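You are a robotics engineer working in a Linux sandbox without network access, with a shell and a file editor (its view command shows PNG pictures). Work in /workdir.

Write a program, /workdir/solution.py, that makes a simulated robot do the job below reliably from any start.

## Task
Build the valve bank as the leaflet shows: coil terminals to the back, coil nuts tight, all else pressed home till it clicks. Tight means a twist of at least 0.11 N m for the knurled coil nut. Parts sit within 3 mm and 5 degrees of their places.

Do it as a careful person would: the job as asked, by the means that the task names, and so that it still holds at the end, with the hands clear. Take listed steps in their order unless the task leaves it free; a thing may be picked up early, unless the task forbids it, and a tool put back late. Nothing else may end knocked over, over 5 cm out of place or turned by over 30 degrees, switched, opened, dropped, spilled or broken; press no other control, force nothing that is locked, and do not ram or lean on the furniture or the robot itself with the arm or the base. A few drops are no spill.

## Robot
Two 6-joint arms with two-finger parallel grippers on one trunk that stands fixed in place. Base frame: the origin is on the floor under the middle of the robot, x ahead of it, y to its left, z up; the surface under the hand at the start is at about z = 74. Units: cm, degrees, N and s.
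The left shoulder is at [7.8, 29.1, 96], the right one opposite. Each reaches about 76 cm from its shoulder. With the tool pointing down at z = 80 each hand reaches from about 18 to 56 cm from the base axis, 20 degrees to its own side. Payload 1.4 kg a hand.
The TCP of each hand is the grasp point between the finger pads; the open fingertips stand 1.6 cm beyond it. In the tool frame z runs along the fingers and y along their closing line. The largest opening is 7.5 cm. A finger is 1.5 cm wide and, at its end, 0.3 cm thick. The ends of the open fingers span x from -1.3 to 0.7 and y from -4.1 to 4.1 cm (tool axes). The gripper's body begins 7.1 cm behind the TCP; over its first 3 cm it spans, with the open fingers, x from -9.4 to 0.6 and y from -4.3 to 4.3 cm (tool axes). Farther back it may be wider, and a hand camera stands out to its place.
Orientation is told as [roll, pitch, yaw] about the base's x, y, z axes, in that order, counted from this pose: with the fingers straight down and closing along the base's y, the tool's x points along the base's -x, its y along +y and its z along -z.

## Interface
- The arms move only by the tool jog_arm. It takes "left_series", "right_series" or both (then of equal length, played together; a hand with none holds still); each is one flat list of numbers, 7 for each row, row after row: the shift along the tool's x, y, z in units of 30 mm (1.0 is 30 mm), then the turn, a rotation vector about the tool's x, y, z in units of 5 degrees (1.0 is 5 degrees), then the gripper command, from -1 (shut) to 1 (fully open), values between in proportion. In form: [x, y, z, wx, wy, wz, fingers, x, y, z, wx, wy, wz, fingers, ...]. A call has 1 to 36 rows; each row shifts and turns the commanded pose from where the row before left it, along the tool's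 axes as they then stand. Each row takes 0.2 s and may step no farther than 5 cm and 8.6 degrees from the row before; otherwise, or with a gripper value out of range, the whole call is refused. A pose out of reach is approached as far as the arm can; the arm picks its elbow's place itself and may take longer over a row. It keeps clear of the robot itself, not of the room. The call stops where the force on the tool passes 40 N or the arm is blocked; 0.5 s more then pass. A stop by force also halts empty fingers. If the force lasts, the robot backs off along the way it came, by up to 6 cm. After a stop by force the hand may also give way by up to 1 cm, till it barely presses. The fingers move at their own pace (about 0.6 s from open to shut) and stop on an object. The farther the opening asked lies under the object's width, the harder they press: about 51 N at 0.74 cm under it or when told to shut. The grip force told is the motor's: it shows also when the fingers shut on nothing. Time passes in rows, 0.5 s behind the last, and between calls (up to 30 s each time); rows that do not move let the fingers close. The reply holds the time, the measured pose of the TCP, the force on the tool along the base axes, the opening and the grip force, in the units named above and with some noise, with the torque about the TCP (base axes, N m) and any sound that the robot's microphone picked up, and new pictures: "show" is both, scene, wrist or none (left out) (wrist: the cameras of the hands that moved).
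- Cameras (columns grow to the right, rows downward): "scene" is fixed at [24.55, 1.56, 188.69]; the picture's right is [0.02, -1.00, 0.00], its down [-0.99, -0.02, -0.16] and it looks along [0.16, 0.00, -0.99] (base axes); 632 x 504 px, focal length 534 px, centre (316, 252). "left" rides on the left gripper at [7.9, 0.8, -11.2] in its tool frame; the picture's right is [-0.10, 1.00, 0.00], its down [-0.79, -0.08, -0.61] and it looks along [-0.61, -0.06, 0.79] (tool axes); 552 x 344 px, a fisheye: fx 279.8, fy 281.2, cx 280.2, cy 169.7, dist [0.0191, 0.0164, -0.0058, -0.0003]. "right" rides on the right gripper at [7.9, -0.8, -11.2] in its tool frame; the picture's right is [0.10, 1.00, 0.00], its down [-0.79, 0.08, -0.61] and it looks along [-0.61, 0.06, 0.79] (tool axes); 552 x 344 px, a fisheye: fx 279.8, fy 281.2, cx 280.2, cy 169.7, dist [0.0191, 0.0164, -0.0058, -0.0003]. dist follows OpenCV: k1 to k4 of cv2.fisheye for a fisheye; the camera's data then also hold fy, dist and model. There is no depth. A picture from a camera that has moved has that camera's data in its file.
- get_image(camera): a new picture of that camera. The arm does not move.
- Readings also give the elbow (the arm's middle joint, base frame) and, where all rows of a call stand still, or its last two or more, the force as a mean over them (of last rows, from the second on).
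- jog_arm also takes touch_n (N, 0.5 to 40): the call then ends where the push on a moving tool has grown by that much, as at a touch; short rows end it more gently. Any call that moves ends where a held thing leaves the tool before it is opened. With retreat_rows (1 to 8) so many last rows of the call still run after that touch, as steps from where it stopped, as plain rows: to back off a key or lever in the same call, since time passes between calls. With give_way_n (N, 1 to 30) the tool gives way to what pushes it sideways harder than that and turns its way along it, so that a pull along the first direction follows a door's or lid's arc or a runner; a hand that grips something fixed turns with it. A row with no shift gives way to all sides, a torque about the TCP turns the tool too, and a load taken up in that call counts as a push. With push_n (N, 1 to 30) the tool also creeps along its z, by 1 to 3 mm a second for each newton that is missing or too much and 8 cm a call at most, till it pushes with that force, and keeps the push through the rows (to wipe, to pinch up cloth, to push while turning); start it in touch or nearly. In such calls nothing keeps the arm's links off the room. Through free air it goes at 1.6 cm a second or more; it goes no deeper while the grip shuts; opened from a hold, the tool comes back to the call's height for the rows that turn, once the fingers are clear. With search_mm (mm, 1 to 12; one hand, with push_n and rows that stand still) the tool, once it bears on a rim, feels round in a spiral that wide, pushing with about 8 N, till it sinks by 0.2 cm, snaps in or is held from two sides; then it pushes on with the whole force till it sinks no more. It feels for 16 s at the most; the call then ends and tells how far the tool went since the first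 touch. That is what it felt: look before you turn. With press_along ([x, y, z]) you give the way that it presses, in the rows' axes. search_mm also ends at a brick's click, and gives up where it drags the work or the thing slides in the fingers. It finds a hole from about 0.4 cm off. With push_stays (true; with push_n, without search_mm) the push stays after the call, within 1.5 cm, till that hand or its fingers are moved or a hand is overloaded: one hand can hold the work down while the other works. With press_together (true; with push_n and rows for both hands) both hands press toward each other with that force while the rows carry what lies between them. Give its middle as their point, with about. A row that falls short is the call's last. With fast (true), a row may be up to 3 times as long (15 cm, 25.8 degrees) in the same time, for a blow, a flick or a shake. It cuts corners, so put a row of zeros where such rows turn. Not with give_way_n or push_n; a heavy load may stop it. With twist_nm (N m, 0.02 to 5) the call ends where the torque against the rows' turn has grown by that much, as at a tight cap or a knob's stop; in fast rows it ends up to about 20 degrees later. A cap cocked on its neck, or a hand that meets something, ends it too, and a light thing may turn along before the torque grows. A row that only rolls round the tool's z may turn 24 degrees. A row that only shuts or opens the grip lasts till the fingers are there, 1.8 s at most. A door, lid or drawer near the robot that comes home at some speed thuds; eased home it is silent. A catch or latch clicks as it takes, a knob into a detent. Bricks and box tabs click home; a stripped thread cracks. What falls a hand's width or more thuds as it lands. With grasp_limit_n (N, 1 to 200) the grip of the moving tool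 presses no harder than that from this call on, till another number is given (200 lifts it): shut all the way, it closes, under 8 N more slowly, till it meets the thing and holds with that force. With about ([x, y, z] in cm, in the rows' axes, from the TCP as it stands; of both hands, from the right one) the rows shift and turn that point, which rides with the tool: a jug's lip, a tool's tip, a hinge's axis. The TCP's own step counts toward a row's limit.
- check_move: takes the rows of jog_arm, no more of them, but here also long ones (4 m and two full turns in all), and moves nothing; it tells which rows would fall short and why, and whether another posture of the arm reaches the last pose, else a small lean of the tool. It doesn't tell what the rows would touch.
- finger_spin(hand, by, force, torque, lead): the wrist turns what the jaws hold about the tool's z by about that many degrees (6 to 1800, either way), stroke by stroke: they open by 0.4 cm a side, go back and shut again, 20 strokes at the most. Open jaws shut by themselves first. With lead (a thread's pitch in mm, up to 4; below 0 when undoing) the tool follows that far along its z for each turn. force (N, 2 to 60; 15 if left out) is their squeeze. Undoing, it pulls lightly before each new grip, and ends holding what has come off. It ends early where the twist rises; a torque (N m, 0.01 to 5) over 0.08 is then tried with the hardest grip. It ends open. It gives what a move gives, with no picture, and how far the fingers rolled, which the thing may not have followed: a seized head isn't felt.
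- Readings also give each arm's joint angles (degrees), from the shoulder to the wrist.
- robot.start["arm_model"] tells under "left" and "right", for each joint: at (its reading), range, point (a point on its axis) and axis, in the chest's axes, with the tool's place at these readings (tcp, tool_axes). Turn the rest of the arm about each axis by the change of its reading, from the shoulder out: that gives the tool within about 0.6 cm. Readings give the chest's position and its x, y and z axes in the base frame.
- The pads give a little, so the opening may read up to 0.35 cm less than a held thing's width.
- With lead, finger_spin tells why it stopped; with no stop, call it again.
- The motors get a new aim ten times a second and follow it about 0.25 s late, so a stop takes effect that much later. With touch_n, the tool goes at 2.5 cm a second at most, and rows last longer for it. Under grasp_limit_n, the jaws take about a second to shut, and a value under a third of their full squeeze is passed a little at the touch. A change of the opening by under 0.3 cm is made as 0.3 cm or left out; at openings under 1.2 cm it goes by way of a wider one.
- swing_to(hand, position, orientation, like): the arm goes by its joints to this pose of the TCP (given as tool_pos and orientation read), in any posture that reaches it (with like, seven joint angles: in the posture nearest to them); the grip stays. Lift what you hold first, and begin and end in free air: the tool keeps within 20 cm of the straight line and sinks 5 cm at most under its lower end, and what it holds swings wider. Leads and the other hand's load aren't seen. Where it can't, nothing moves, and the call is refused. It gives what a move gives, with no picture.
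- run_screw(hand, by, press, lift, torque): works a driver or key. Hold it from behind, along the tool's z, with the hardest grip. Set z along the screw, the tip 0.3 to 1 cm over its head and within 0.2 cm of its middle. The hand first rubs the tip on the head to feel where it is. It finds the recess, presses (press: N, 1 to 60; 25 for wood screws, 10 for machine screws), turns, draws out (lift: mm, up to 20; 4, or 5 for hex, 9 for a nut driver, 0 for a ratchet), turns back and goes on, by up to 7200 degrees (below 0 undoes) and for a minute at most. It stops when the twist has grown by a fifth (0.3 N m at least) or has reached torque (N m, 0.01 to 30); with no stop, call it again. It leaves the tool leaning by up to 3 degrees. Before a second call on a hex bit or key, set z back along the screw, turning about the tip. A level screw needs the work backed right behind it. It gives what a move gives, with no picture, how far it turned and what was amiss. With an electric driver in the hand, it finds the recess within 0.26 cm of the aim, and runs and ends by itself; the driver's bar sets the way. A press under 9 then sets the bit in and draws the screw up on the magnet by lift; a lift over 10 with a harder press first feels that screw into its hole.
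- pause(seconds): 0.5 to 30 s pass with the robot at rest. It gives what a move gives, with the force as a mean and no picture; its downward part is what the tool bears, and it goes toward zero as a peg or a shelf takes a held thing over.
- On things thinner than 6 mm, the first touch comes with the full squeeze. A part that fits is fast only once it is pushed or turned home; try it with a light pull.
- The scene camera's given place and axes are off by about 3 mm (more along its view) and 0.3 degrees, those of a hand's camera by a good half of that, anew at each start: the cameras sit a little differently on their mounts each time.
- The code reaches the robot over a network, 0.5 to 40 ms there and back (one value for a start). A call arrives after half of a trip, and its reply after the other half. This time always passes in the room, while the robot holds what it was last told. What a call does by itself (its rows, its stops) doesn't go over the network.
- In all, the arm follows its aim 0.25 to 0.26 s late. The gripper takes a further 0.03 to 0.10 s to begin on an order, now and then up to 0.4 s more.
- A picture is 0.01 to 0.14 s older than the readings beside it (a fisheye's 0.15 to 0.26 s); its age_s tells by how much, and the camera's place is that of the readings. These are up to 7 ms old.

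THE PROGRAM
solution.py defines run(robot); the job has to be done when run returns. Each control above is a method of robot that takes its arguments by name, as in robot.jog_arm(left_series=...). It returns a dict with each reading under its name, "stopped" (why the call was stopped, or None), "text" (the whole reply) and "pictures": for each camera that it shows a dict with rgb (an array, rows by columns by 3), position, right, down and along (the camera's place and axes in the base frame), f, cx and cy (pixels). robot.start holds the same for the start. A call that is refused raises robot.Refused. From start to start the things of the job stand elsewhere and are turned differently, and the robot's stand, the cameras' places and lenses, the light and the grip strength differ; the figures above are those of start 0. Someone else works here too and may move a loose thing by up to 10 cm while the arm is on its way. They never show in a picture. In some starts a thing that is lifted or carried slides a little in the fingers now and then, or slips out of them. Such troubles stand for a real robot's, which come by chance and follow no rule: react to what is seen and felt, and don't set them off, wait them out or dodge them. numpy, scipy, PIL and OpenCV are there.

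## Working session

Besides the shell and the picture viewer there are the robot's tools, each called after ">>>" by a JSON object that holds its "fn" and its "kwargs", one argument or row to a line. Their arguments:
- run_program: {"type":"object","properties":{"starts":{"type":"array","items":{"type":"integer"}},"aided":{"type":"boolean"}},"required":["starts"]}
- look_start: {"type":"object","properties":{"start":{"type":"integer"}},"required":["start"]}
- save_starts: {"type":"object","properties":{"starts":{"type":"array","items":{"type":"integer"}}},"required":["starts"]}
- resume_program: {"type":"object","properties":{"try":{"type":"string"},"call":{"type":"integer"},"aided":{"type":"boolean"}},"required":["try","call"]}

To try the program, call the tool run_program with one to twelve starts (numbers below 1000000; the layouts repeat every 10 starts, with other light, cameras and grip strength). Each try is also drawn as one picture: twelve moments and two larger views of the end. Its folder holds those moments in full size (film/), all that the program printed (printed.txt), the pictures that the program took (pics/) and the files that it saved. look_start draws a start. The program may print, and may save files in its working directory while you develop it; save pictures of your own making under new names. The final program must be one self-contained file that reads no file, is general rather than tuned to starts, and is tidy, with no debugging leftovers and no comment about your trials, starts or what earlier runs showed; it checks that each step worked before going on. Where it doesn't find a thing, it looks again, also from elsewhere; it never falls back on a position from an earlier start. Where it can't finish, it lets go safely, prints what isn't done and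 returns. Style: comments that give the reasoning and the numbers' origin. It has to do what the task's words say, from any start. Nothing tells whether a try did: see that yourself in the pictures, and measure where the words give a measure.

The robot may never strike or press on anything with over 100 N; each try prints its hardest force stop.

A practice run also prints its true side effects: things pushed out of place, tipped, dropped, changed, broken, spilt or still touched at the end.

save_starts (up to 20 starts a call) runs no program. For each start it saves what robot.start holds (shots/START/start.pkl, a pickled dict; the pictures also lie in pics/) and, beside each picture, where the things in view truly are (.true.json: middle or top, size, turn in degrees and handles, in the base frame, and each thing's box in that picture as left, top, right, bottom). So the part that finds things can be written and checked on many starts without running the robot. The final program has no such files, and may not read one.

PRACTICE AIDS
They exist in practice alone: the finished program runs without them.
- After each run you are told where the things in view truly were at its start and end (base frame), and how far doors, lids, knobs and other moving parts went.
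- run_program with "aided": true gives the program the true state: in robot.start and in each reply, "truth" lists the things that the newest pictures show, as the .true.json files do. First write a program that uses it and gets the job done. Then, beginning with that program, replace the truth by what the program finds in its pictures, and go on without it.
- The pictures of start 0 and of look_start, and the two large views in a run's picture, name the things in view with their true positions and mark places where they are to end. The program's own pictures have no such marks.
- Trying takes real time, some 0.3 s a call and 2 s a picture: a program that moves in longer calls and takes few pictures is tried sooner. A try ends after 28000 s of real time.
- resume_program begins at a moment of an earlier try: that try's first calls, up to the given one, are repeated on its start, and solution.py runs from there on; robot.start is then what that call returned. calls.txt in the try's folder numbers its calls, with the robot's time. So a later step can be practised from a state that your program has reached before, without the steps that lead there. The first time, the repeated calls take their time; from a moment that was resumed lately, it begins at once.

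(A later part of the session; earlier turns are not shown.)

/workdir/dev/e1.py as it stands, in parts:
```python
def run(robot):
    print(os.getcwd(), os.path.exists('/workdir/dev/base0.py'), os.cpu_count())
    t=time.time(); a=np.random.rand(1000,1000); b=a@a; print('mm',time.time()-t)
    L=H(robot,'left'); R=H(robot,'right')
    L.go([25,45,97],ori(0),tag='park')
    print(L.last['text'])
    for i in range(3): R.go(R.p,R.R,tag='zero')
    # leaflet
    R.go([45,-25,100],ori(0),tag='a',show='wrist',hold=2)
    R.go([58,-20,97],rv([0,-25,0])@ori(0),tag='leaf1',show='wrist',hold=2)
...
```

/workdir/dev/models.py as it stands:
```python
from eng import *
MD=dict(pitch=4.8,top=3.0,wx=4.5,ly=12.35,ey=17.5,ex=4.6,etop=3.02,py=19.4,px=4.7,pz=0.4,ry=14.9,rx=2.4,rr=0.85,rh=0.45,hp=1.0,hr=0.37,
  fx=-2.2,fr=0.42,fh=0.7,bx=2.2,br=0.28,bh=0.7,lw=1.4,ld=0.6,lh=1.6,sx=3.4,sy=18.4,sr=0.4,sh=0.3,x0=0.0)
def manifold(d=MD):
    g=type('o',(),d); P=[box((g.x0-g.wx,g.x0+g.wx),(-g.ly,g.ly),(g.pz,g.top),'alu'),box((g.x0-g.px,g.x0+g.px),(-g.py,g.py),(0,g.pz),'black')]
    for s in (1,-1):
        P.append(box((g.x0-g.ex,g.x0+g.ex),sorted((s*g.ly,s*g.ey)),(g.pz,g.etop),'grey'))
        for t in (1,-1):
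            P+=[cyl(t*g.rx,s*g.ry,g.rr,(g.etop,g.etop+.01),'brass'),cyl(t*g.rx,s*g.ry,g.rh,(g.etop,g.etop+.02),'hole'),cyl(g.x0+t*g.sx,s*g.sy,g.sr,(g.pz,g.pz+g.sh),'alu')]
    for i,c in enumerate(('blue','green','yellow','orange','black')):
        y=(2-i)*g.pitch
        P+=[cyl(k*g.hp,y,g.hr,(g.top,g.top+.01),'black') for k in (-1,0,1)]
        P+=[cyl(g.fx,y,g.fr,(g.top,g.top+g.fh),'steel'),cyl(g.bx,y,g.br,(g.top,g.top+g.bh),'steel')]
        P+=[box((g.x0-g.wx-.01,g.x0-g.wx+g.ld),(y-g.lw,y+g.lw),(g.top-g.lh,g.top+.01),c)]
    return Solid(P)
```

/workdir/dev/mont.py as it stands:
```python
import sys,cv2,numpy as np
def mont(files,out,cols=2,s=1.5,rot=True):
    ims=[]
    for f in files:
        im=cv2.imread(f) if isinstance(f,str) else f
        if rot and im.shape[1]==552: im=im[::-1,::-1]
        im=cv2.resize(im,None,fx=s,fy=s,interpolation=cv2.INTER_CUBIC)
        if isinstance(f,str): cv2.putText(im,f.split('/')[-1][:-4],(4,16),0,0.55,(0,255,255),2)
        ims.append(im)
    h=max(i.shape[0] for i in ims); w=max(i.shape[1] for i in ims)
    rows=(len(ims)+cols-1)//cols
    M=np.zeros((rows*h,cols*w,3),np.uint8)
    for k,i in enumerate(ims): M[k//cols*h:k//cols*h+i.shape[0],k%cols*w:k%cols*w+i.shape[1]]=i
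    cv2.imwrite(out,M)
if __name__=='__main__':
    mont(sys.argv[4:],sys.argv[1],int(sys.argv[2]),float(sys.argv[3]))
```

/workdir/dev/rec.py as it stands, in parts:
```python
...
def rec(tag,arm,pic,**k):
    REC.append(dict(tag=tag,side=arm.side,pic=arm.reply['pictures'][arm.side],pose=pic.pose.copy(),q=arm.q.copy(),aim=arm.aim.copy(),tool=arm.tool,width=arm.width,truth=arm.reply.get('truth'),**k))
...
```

View /workdir/start0/pics/000_scene.png

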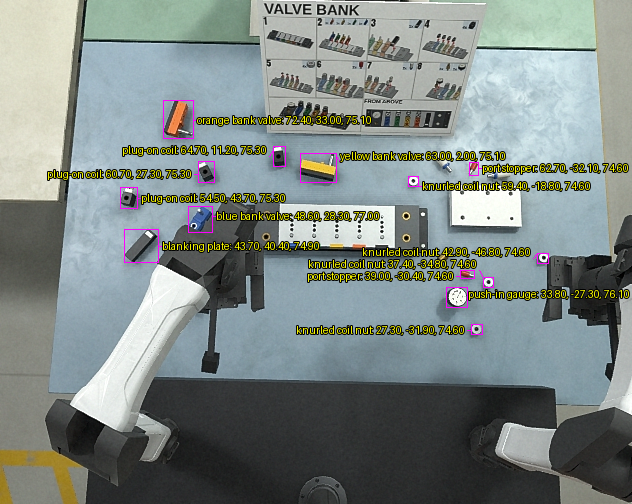

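```bash
cd /workdir; cat > dev/show.py <<'E'
import sys,pickle,cv2,numpy as np
sys.path.insert(0,'/workdir/dev')
from mont import mont
def tiles(ims,out,cols):
    h=max(i.shape[0] for i in ims); w=max(i.shape[1] for i in ims); rows=(len(ims)+cols-1)//cols
    M=np.zeros((rows*h,cols*w,3),np.uint8)
    for k,i in enumerate(ims): M[k//cols*h:k//cols*h+i.shape[0],k%cols*w:k%cols*w+i.shape[1]]=i
    cv2.imwrite(out,M)
if __name__=='__main__':
    R=pickle.load(open('/workdir/runs/004_start0/rec.pkl','rb'))
    tag=sys.argv[1].split(','); s=float(sys.argv[2]); cols=int(sys.argv[3]); hw,hh=int(sys.argv[4]),int(sys.argv[5])
    sel=[int(x) for x in sys.argv[6:]]
    ims=[]
    for i,r in enumerate(R):
        if r['tag'] in tag and (not sel or i in sel):
            im=r['pic']['rgb'][...,::-1]
            if r['tag']!='scene':
                im=im[::-1,::-1]; cy=344-100; cx=552-280
                if hw<276: im=im[max(0,cy-hh):cy+hh,cx-hw:cx+hw]
            im=cv2.resize(im,None,fx=s,fy=s,interpolation=cv2.INTER_CUBIC); cv2.putText(im,str(i),(4,16),0,0.55,(0,255,255),2); ims.append(im)
    tiles(ims,'/workdir/v/m.png',cols)
E
python3 -c "
import pickle
R=pickle.load(open('runs/004_start0/rec.pkl','rb'))
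print(' | '.join(f'{i} {r[\"tag\"]}' for i,r in enumerate(R)))
"; python3 dev/show.py leaf 2 1 300 300
```

```text
0 scene | 1 nip | 2 nip | 3 nip | 4 nip | 5 nip | 6 nip | 7 nip | 8 nip | 9 nip | 10 stop | 11 stop | 12 stop | 13 stop | 14 stop | 15 gauge | 16 gauge | 17 gauge | 18 nut | 19 nut | 20 nut | 21 nut | 22 nut | 23 nut | 24 nut | 25 nut | 26 sil | 27 sil | 28 sil | 29 rack | 30 rack | 31 rack | 32 rack | 33 rack | 34 rack | 35 rack | 36 man | 37 man | 38 man | 39 man | 40 man | 41 leaf | 42 leaf | 43 leaf | 44 fing | 45 fing | 46 fing | 47 fing | 48 fing | 49 green | 50 green | 51 green | 52 green | 53 green | 54 green | 55 green | 56 green | 57 blue | 58 blue | 59 blue | 60 blue | 61 blue | 62 blue | 63 blue | 64 blue | 65 coil | 66 coil | 67 coil | 68 coil | 69 coil | 70 coil | 71 coil | 72 coil2 | 73 coil2 | 74 coil2 | 75 plate | 76 plate | 77 plate | 78 plate | 79 plate | 80 plate | 81 plate | 82 plate | 83 yellow | 84 yellow | 85 orange | 86 fing | 87 fing | 88 fing | 89 fing | 90 fing
```

View /workdir/v/m.png

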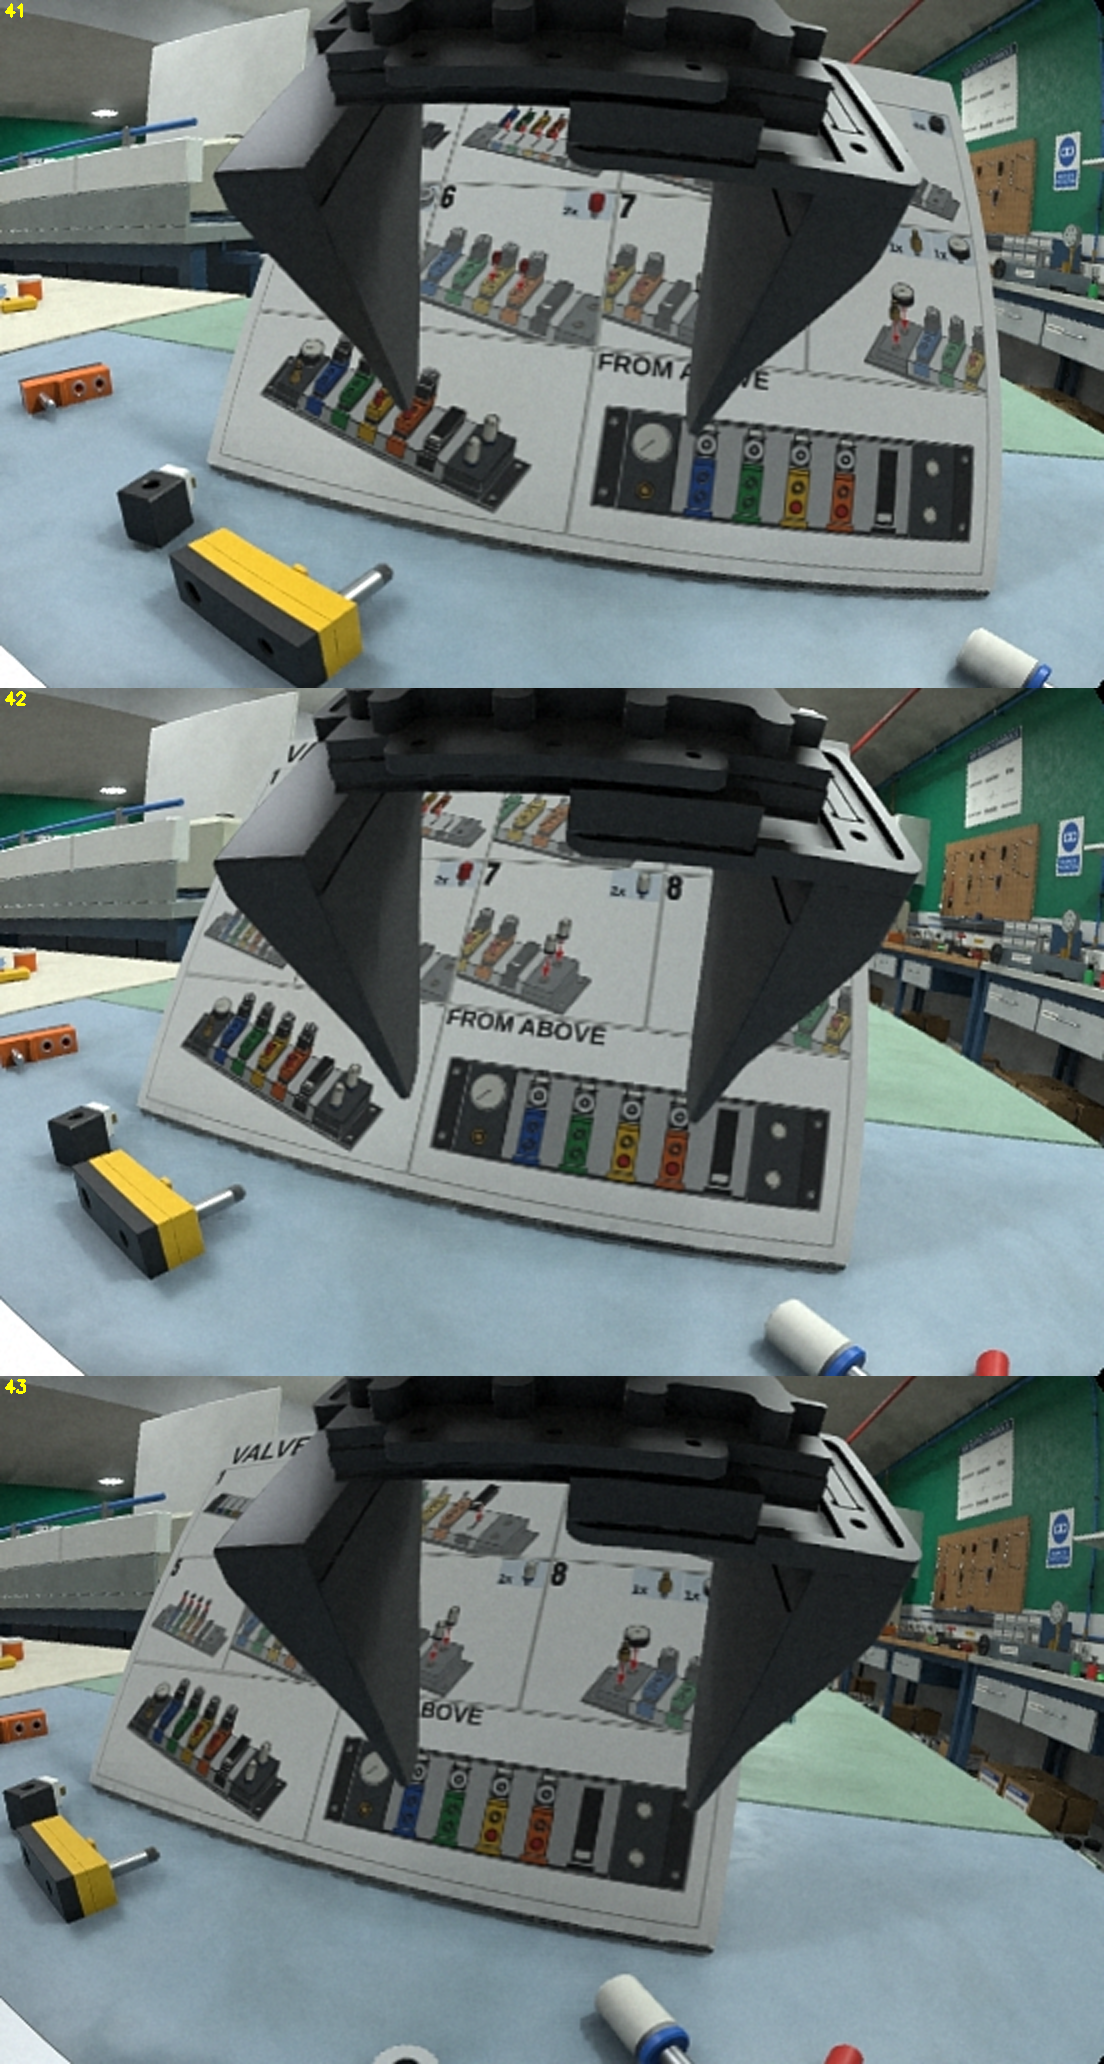

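```bash
cd /workdir; python3 dev/show.py nip,stop,gauge 2.2 5 75 70; cp v/m.png v/m1.png; python3 dev/show.py nut,sil 2.2 4 90 70
```

```text
(no output)
```

View /workdir/v/m1.png

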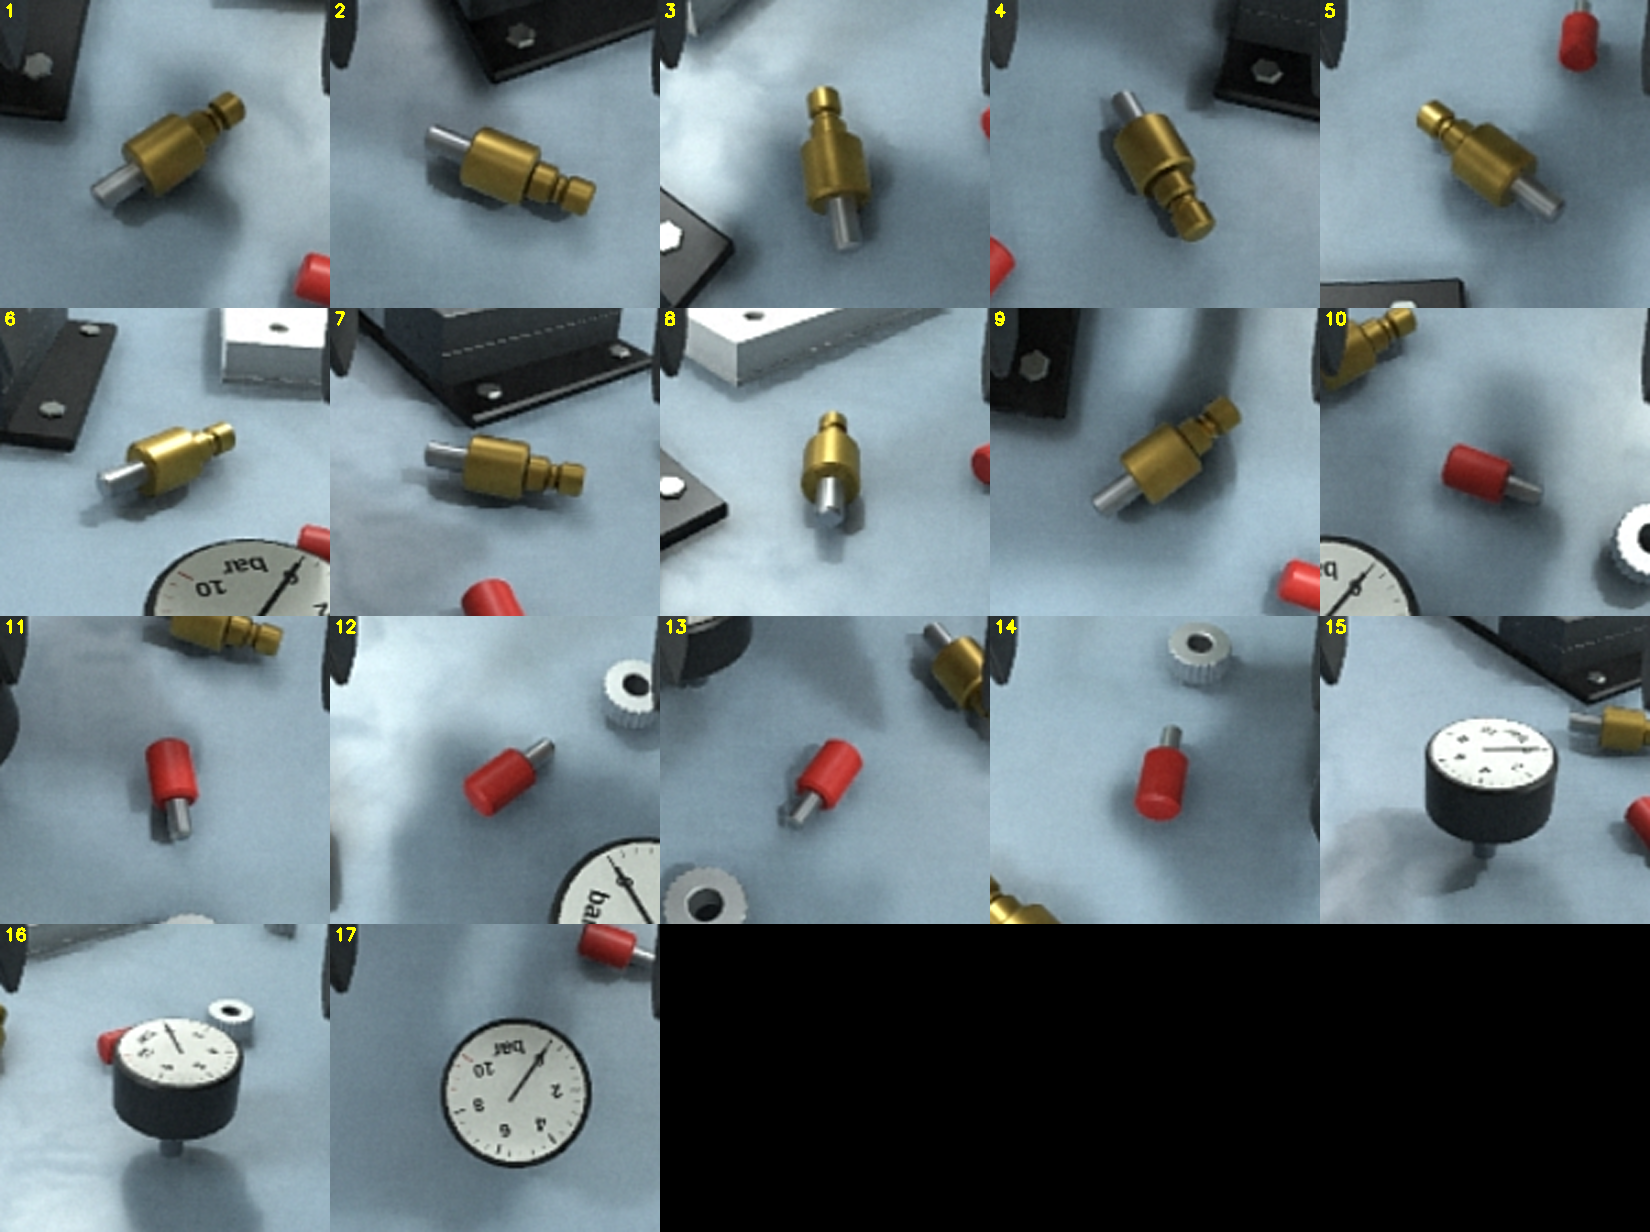

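View /workdir/v/m.png

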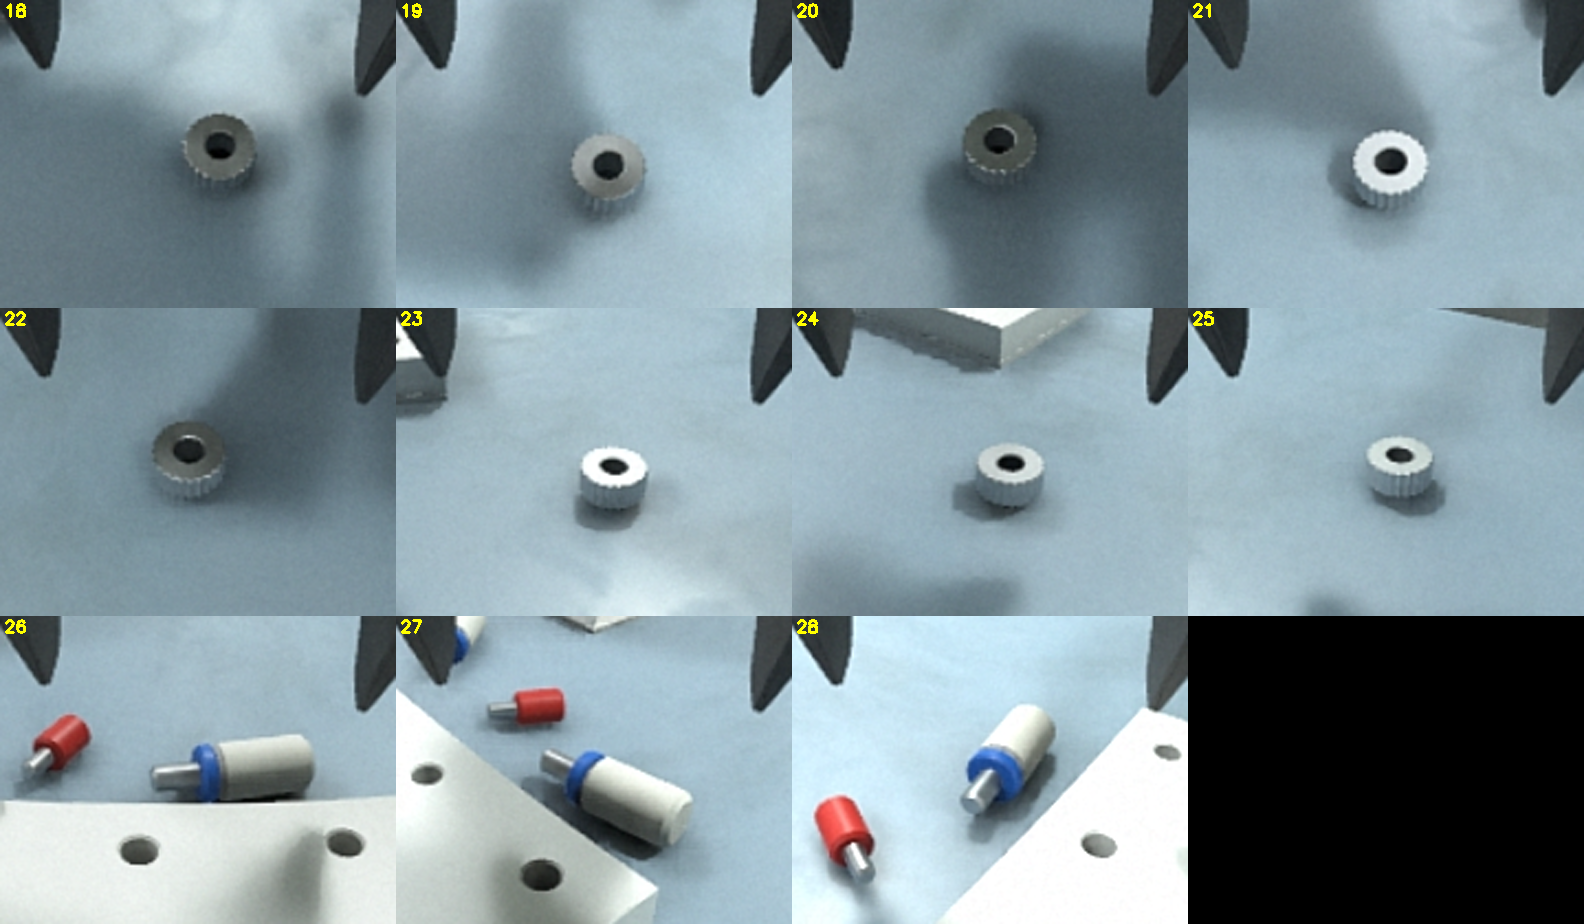

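```bash
cd /workdir; python3 dev/show.py green,blue,yellow,orange 1.7 5 105 90; cp v/m.png v/m1.png; python3 dev/show.py coil,coil2,plate 1.8 6 85 80
```

```text
(no output)
```

View /workdir/v/m1.png

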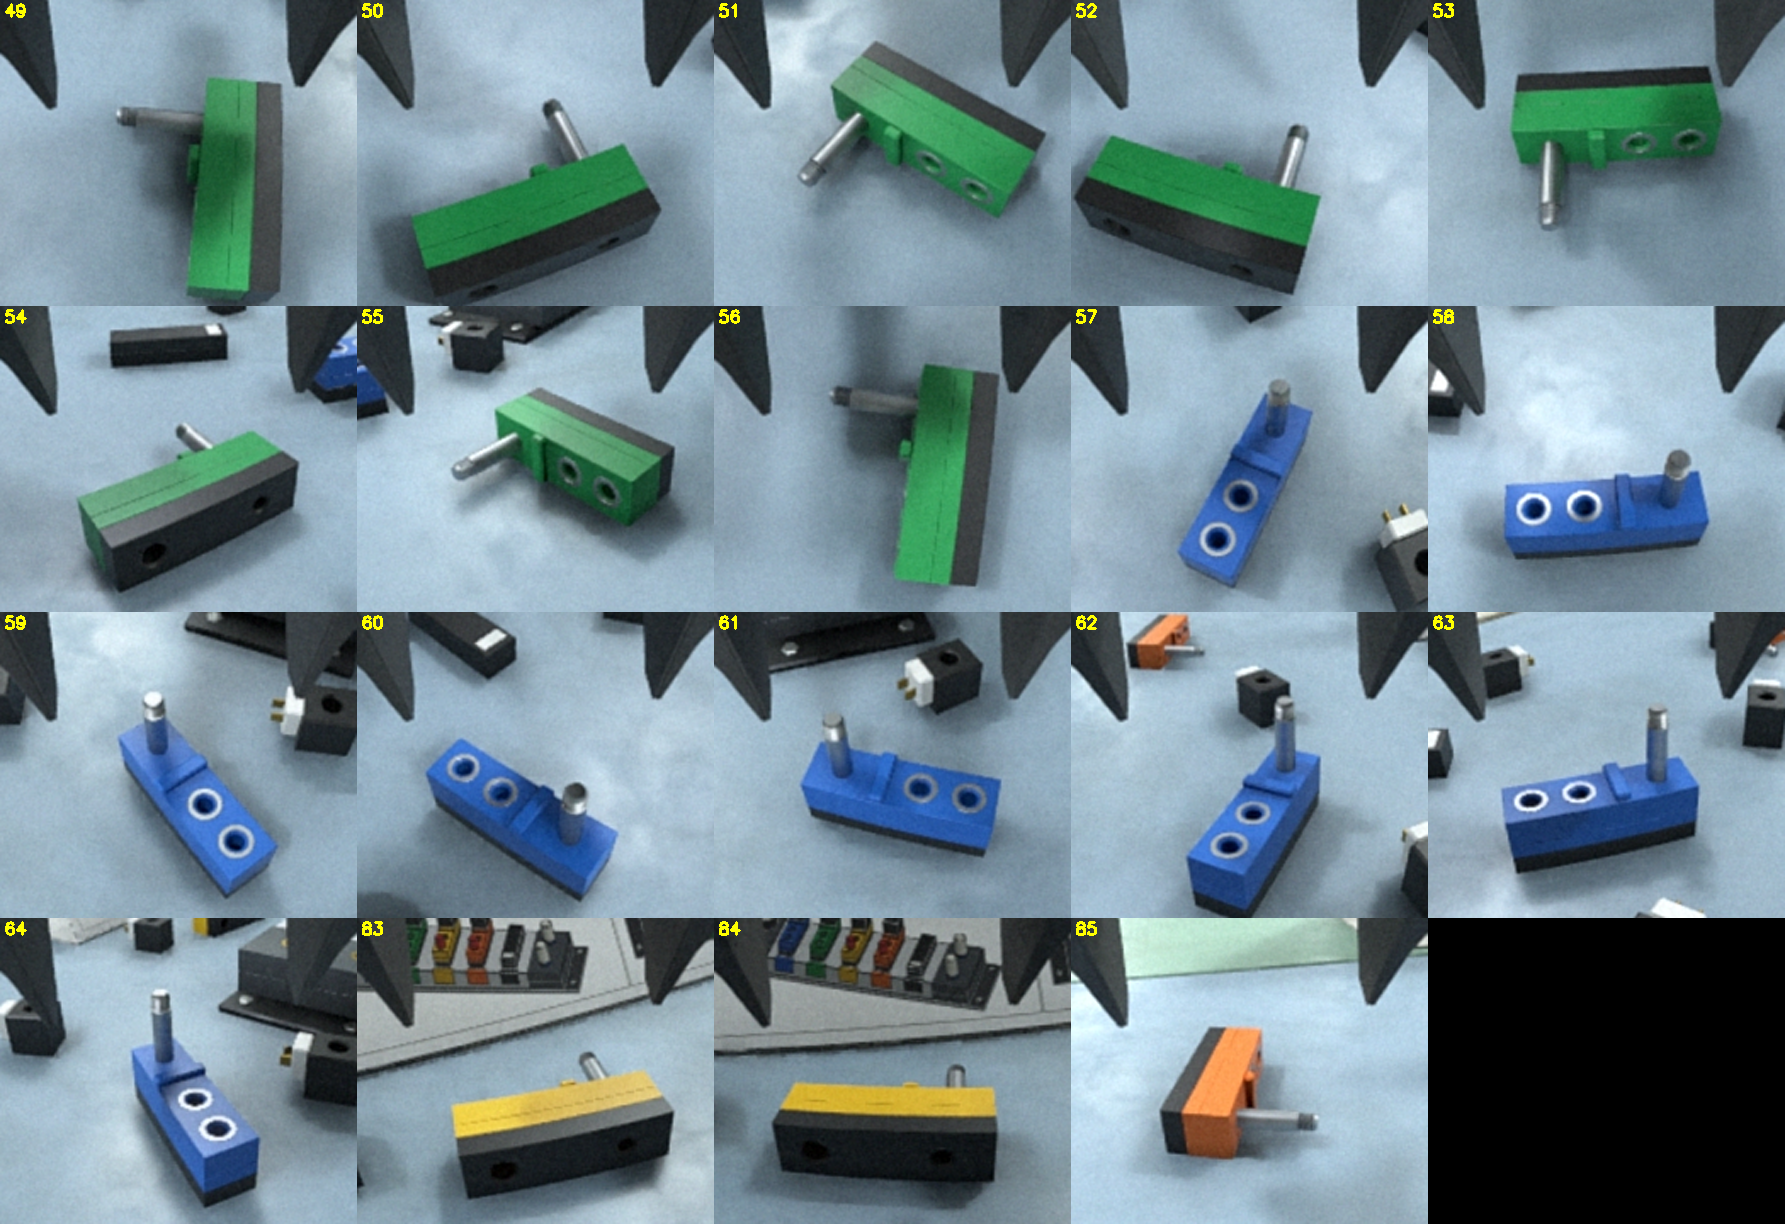

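View /workdir/v/m.png

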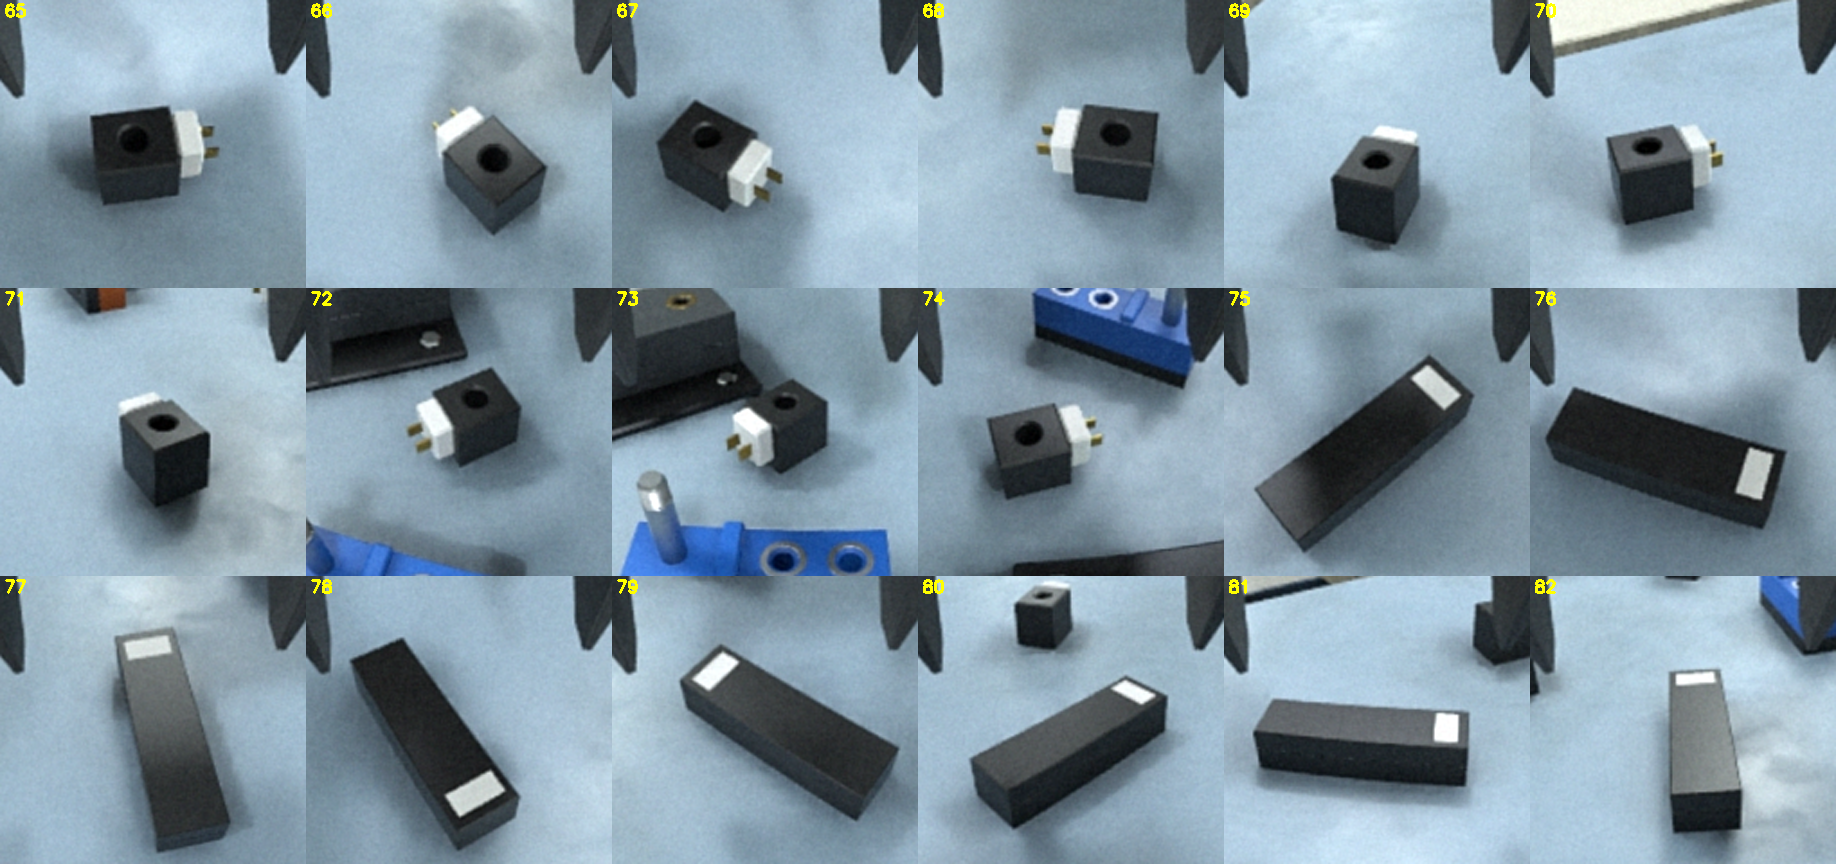

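```bash
cd /workdir; python3 dev/show.py scene 2 1 300 300; cp v/m.png v/m1.png; python3 dev/show.py man,rack,fing 1.1 3 300 300 29 34 36 37 38 40 44 47 48
```

```text
(no output)
```

View /workdir/v/m1.png

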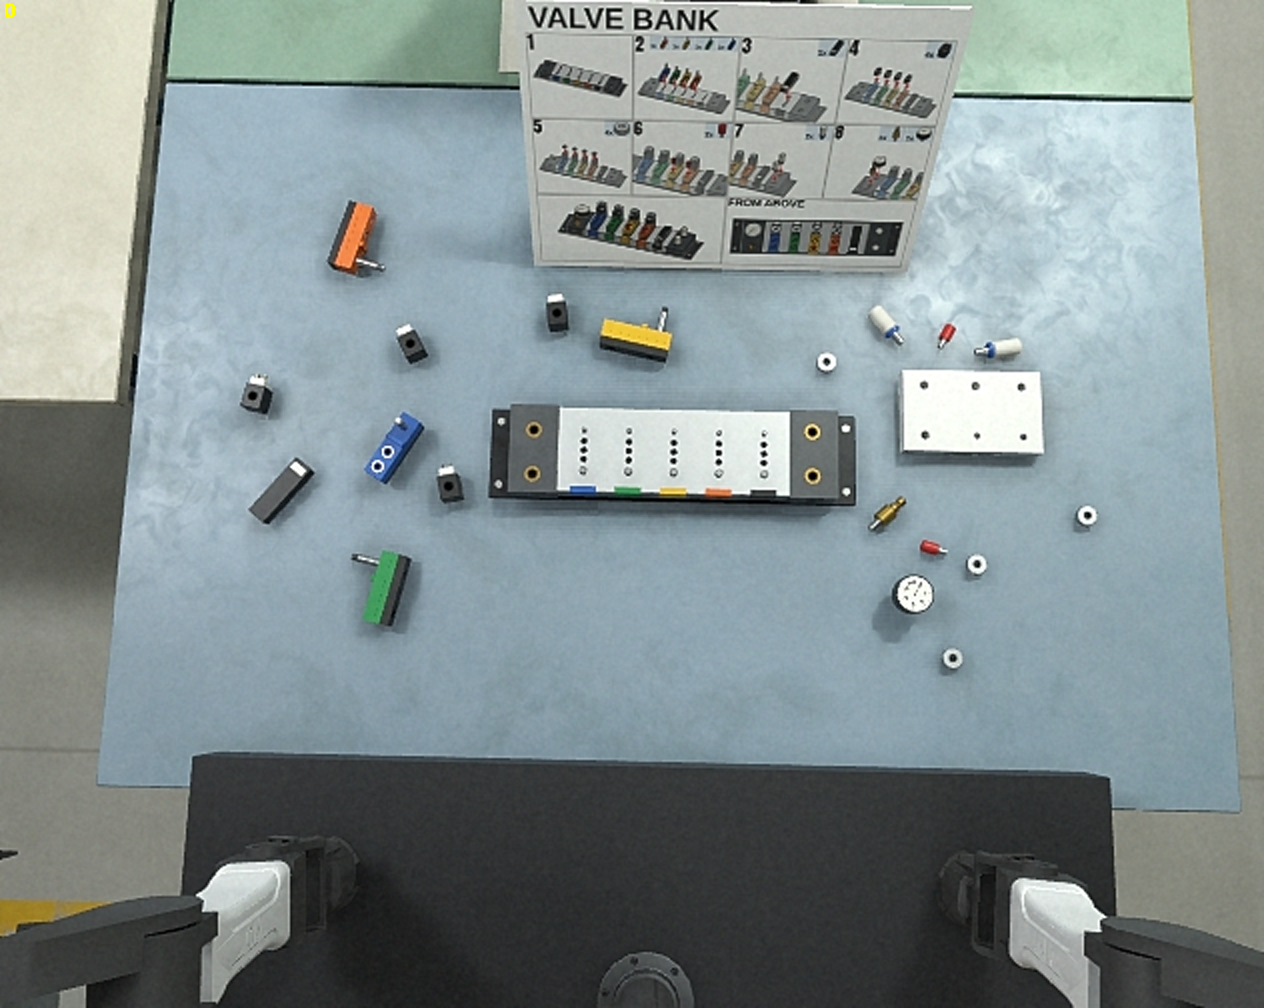

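View /workdir/v/m.png

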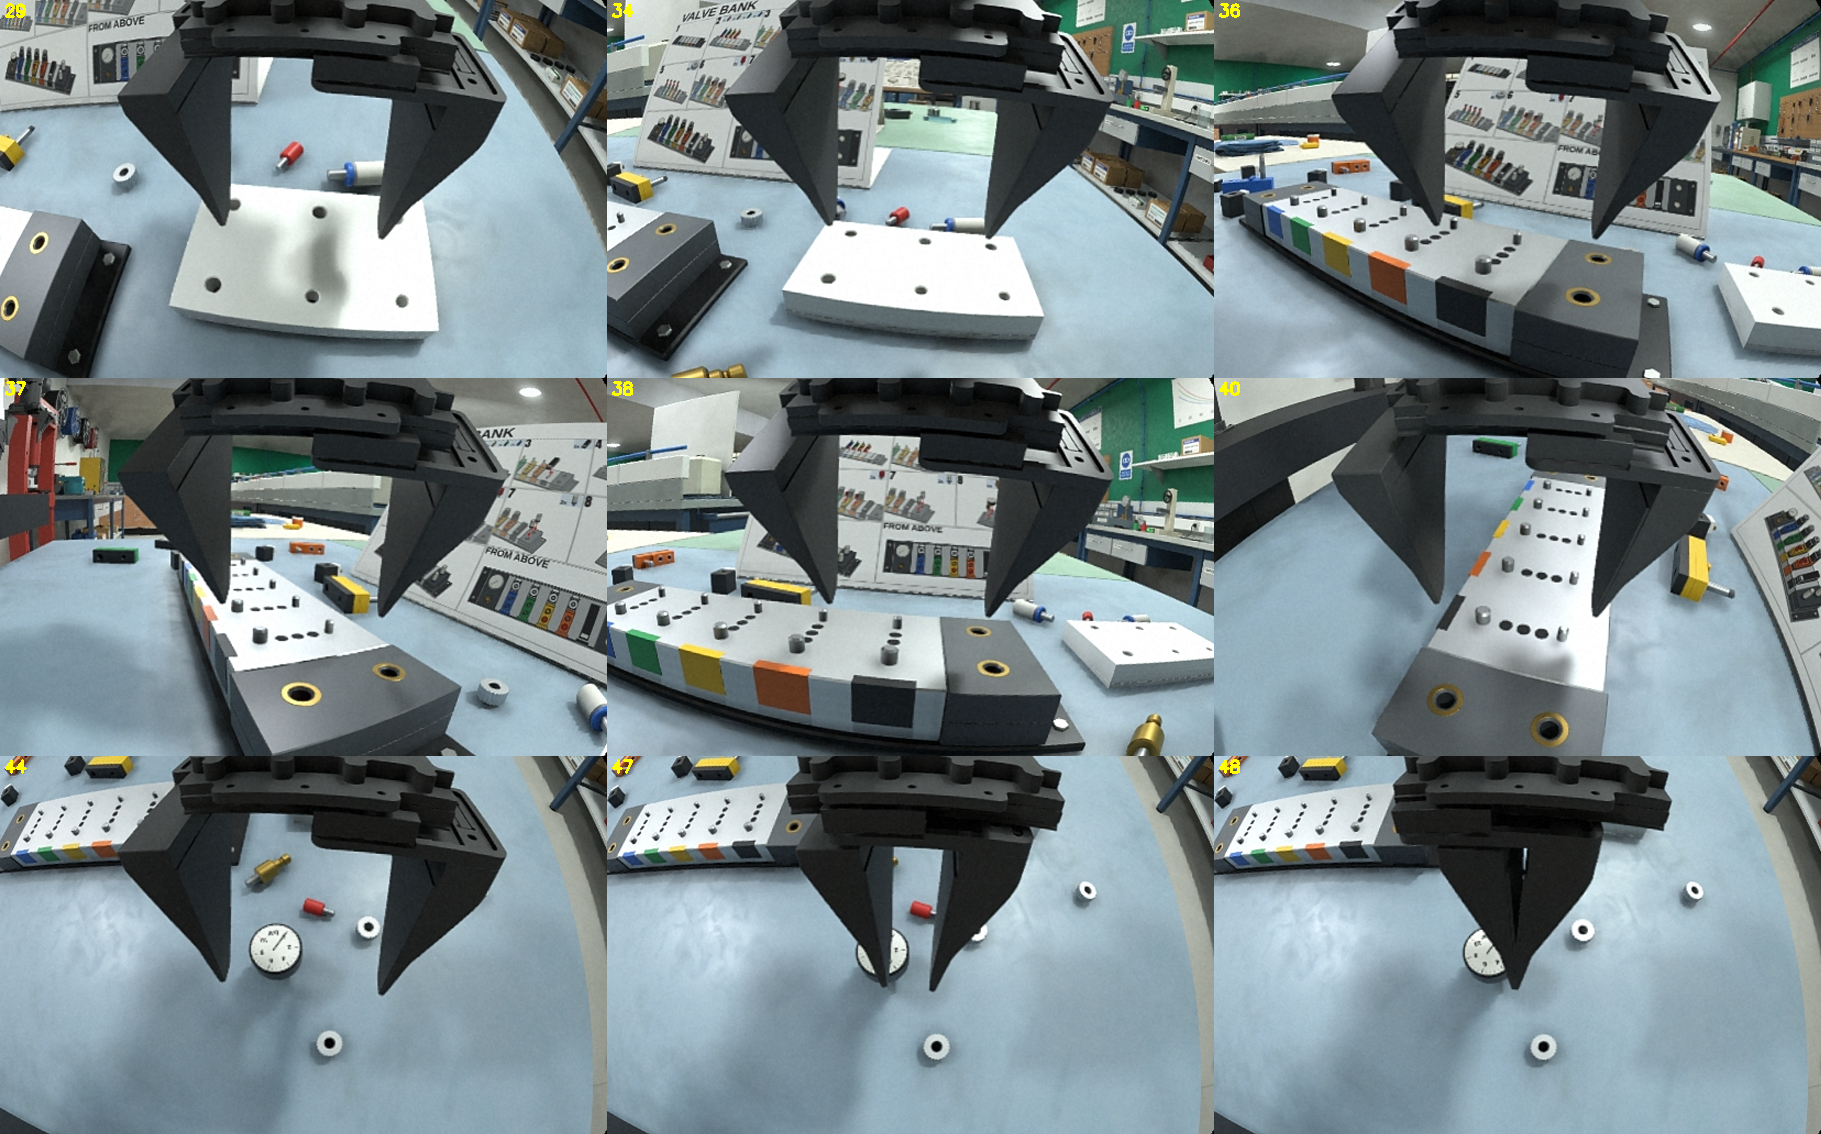

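```bash
cd /workdir; python3 -c "
import json
for t in json.load(open('shots/0/pics/000_scene.true.json'))['things'] if isinstance(json.load(open('shots/0/pics/000_scene.true.json')),dict) else json.load(open('shots/0/pics/000_scene.true.json')): print({k:v for k,v in t.items() if k!='box'})
"; cat dev/t5.py | head -60
```

```text
{'name': 'plug-on coil', 'centre': [54.5, 43.7, 75.3], 'size': [2.2, 4.0, 2.6], 'yaw': -101.0, 'tilt': 0, 'foot_top_z': [74.0, 76.6]}
{'name': 'plug-on coil', 'centre': [45.0, 22.2, 75.3], 'size': [2.2, 4.0, 2.6], 'yaw': -78.0, 'tilt': 0, 'foot_top_z': [74.0, 76.6]}
{'name': 'plug-on coil', 'centre': [60.7, 27.3, 75.3], 'size': [2.2, 4.0, 2.6], 'yaw': -62.0, 'tilt': 0, 'foot_top_z': [74.0, 76.6]}
{'name': 'plug-on coil', 'centre': [64.7, 11.2, 75.3], 'size': [2.2, 4.0, 2.6], 'yaw': -83.0, 'tilt': 0, 'foot_top_z': [74.0, 76.6]}
{'name': 'blue bank valve', 'centre': [48.6, 28.3, 77.0], 'size': [2.2, 7.6, 6.0], 'yaw': -121.0, 'tilt': 0, 'foot_top_z': [74.0, 80.0]}
{'name': 'green bank valve', 'centre': [33.7, 29.9, 75.1], 'size': [2.2, 7.6, 6.0], 'yaw': -97.0, 'tilt': 90, 'foot_top_z': [74.0, 76.2]}
{'name': 'yellow bank valve', 'centre': [63.0, 2.0, 75.1], 'size': [2.2, 7.6, 6.0], 'yaw': 174.0, 'tilt': 90, 'foot_top_z': [74.0, 76.2]}
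{'name': 'orange bank valve', 'centre': [72.4, 33.0, 75.1], 'size': [2.2, 7.6, 6.0], 'yaw': 80.0, 'tilt': 90, 'foot_top_z': [74.0, 76.2]}
{'name': 'knurled coil nut', 'centre': [37.4, -34.8, 74.6], 'size': [2.1, 2.1, 1.2], 'yaw': -1.0, 'tilt': 0, 'foot_top_z': [74.0, 75.2]}
{'name': 'knurled coil nut', 'centre': [27.3, -31.9, 74.6], 'size': [2.1, 2.1, 1.2], 'yaw': -37.0, 'tilt': 0, 'foot_top_z': [74.0, 75.2]}
{'name': 'knurled coil nut', 'centre': [59.4, -18.8, 74.6], 'size': [2.1, 2.1, 1.2], 'yaw': 147.0, 'tilt': 0, 'foot_top_z': [74.0, 75.2]}
{'name': 'knurled coil nut', 'centre': [42.9, -46.8, 74.6], 'size': [2.1, 2.1, 1.2], 'yaw': -130.0, 'tilt': 0, 'foot_top_z': [74.0, 75.2]}
{'name': 'blanking plate', 'centre': [43.7, 40.4, 74.9], 'size': [2.2, 7.6, 1.8], 'yaw': 51.0, 'tilt': 0, 'foot_top_z': [74.0, 75.8]}
{'name': 'port stopper', 'centre': [39.0, -30.4, 74.6], 'size': [1.3, 1.3, 2.8], 'yaw': -105.0, 'tilt': 90, 'foot_top_z': [74.0, 75.3]}
{'name': 'port stopper', 'centre': [62.7, -32.1, 74.6], 'size': [1.3, 1.3, 2.8], 'yaw': 152.0, 'tilt': 90, 'foot_top_z': [74.0, 75.3]}
{'name': 'push-in gauge', 'centre': [33.8, -27.3, 76.1], 'size': [3.9, 3.9, 4.2], 'yaw': 105.0, 'tilt': 0, 'foot_top_z': [74.0, 78.2]}
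import pickle
from models import *
from kin import *
np.set_printoptions(precision=2,suppress=True,linewidth=200)
d=pickle.load(open('md2.pkl','rb')); S=manifold(d)
def ortho_t(S,yaw,res):
    xs=np.arange(8,-8,-res); ys=np.arange(22,-22,-res); P=np.stack(np.broadcast_arrays(xs[:,None],ys[None,:],0.),-1)@rv([0,0,yaw])
    im=np.tile(np.float32(COL['table']),P.shape[:2]+(1,))
    for k in np.argsort(S.hi[:,2]):
        m=(np.linalg.norm(P[...,:2]-S.mid[k,:2],axis=-1)<S.rad[k]) if S.round[k] else ((P[...,:2]>S.lo[k,:2])&(P[...,:2]<S.hi[k,:2])).all(-1)
        im[m]=S.col[k]
    return im
res=0.25; out={}
for s in range(20):
    D=pickle.load(open(f'../shots/{s}/start.pkl','rb')); c=Cam(D['pictures']['scene'])
    xs=np.arange(85,15,-res); ys=np.arange(60,-75,-res); O=c.sample(np.stack(np.broadcast_arrays(xs[:,None],ys[None,:],77.3),-1)).astype(np.float32)
    best=(0,)
    for yaw in range(-12,13,2):
        r=cv2.matchTemplate(O,ortho_t(S,yaw,res),cv2.TM_CCOEFF_NORMED); i,j=np.unravel_index(r.argmax(),r.shape)
        if r[i,j]>best[0]: best=(r[i,j],xs[i]-8,ys[j]-22,yaw)
    M,q,E=fit(c,S,inv(camT(c))@T(rv([0,0,best[3]]),[best[1],best[2],74]),sig=(1,1,.01,.01,.01,3),reaches=(4,3,2,2))
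    W=camT(c)@M; out[s]=W; print(s,np.array(best),W[:3,3],lg(W[:3,:3])[2].round(1),round(q,2))
pickle.dump(out,open('mans.pkl','wb'))
D=pickle.load(open(f'../shots/0/start.pkl','rb')); K=Kin(D,'left')
from base0 import R0
def feas(p,R):
    a=-np.degrees(np.arctan2(p[1]-30,p[0]-6))
    x=R@R0; yaw=np.degrees(np.arctan2(x[1,0],x[0,0]))
    q=K.ik(p,R,[a,45,70,50,90,a+yaw])
    return q if q is not None and (q>K.lim[:,0]+1.5).all() and (q<K.lim[:,1]-1.5).all() and q[2]>20 else None
for z in (75,79,83,87):
  print('z',z,'max radius from the shoulder axis by outward lean (rows) and yaw 0,30,60,90,110 (cols)')
  for tilt in (-20,0,10,20,30,45,60):
    row=[]
    for yaw in (0,30,60,90,110):
        R=rv([0,-tilt,0])@rv([0,0,yaw])@R0
        rs=[r for r in np.arange(5,80,1.) if feas(np.array([6+r,30,z]),R) is not None]
        row.append((int(min(rs)),int(max(rs))) if rs else None)
    print('  ',tilt,row)
```

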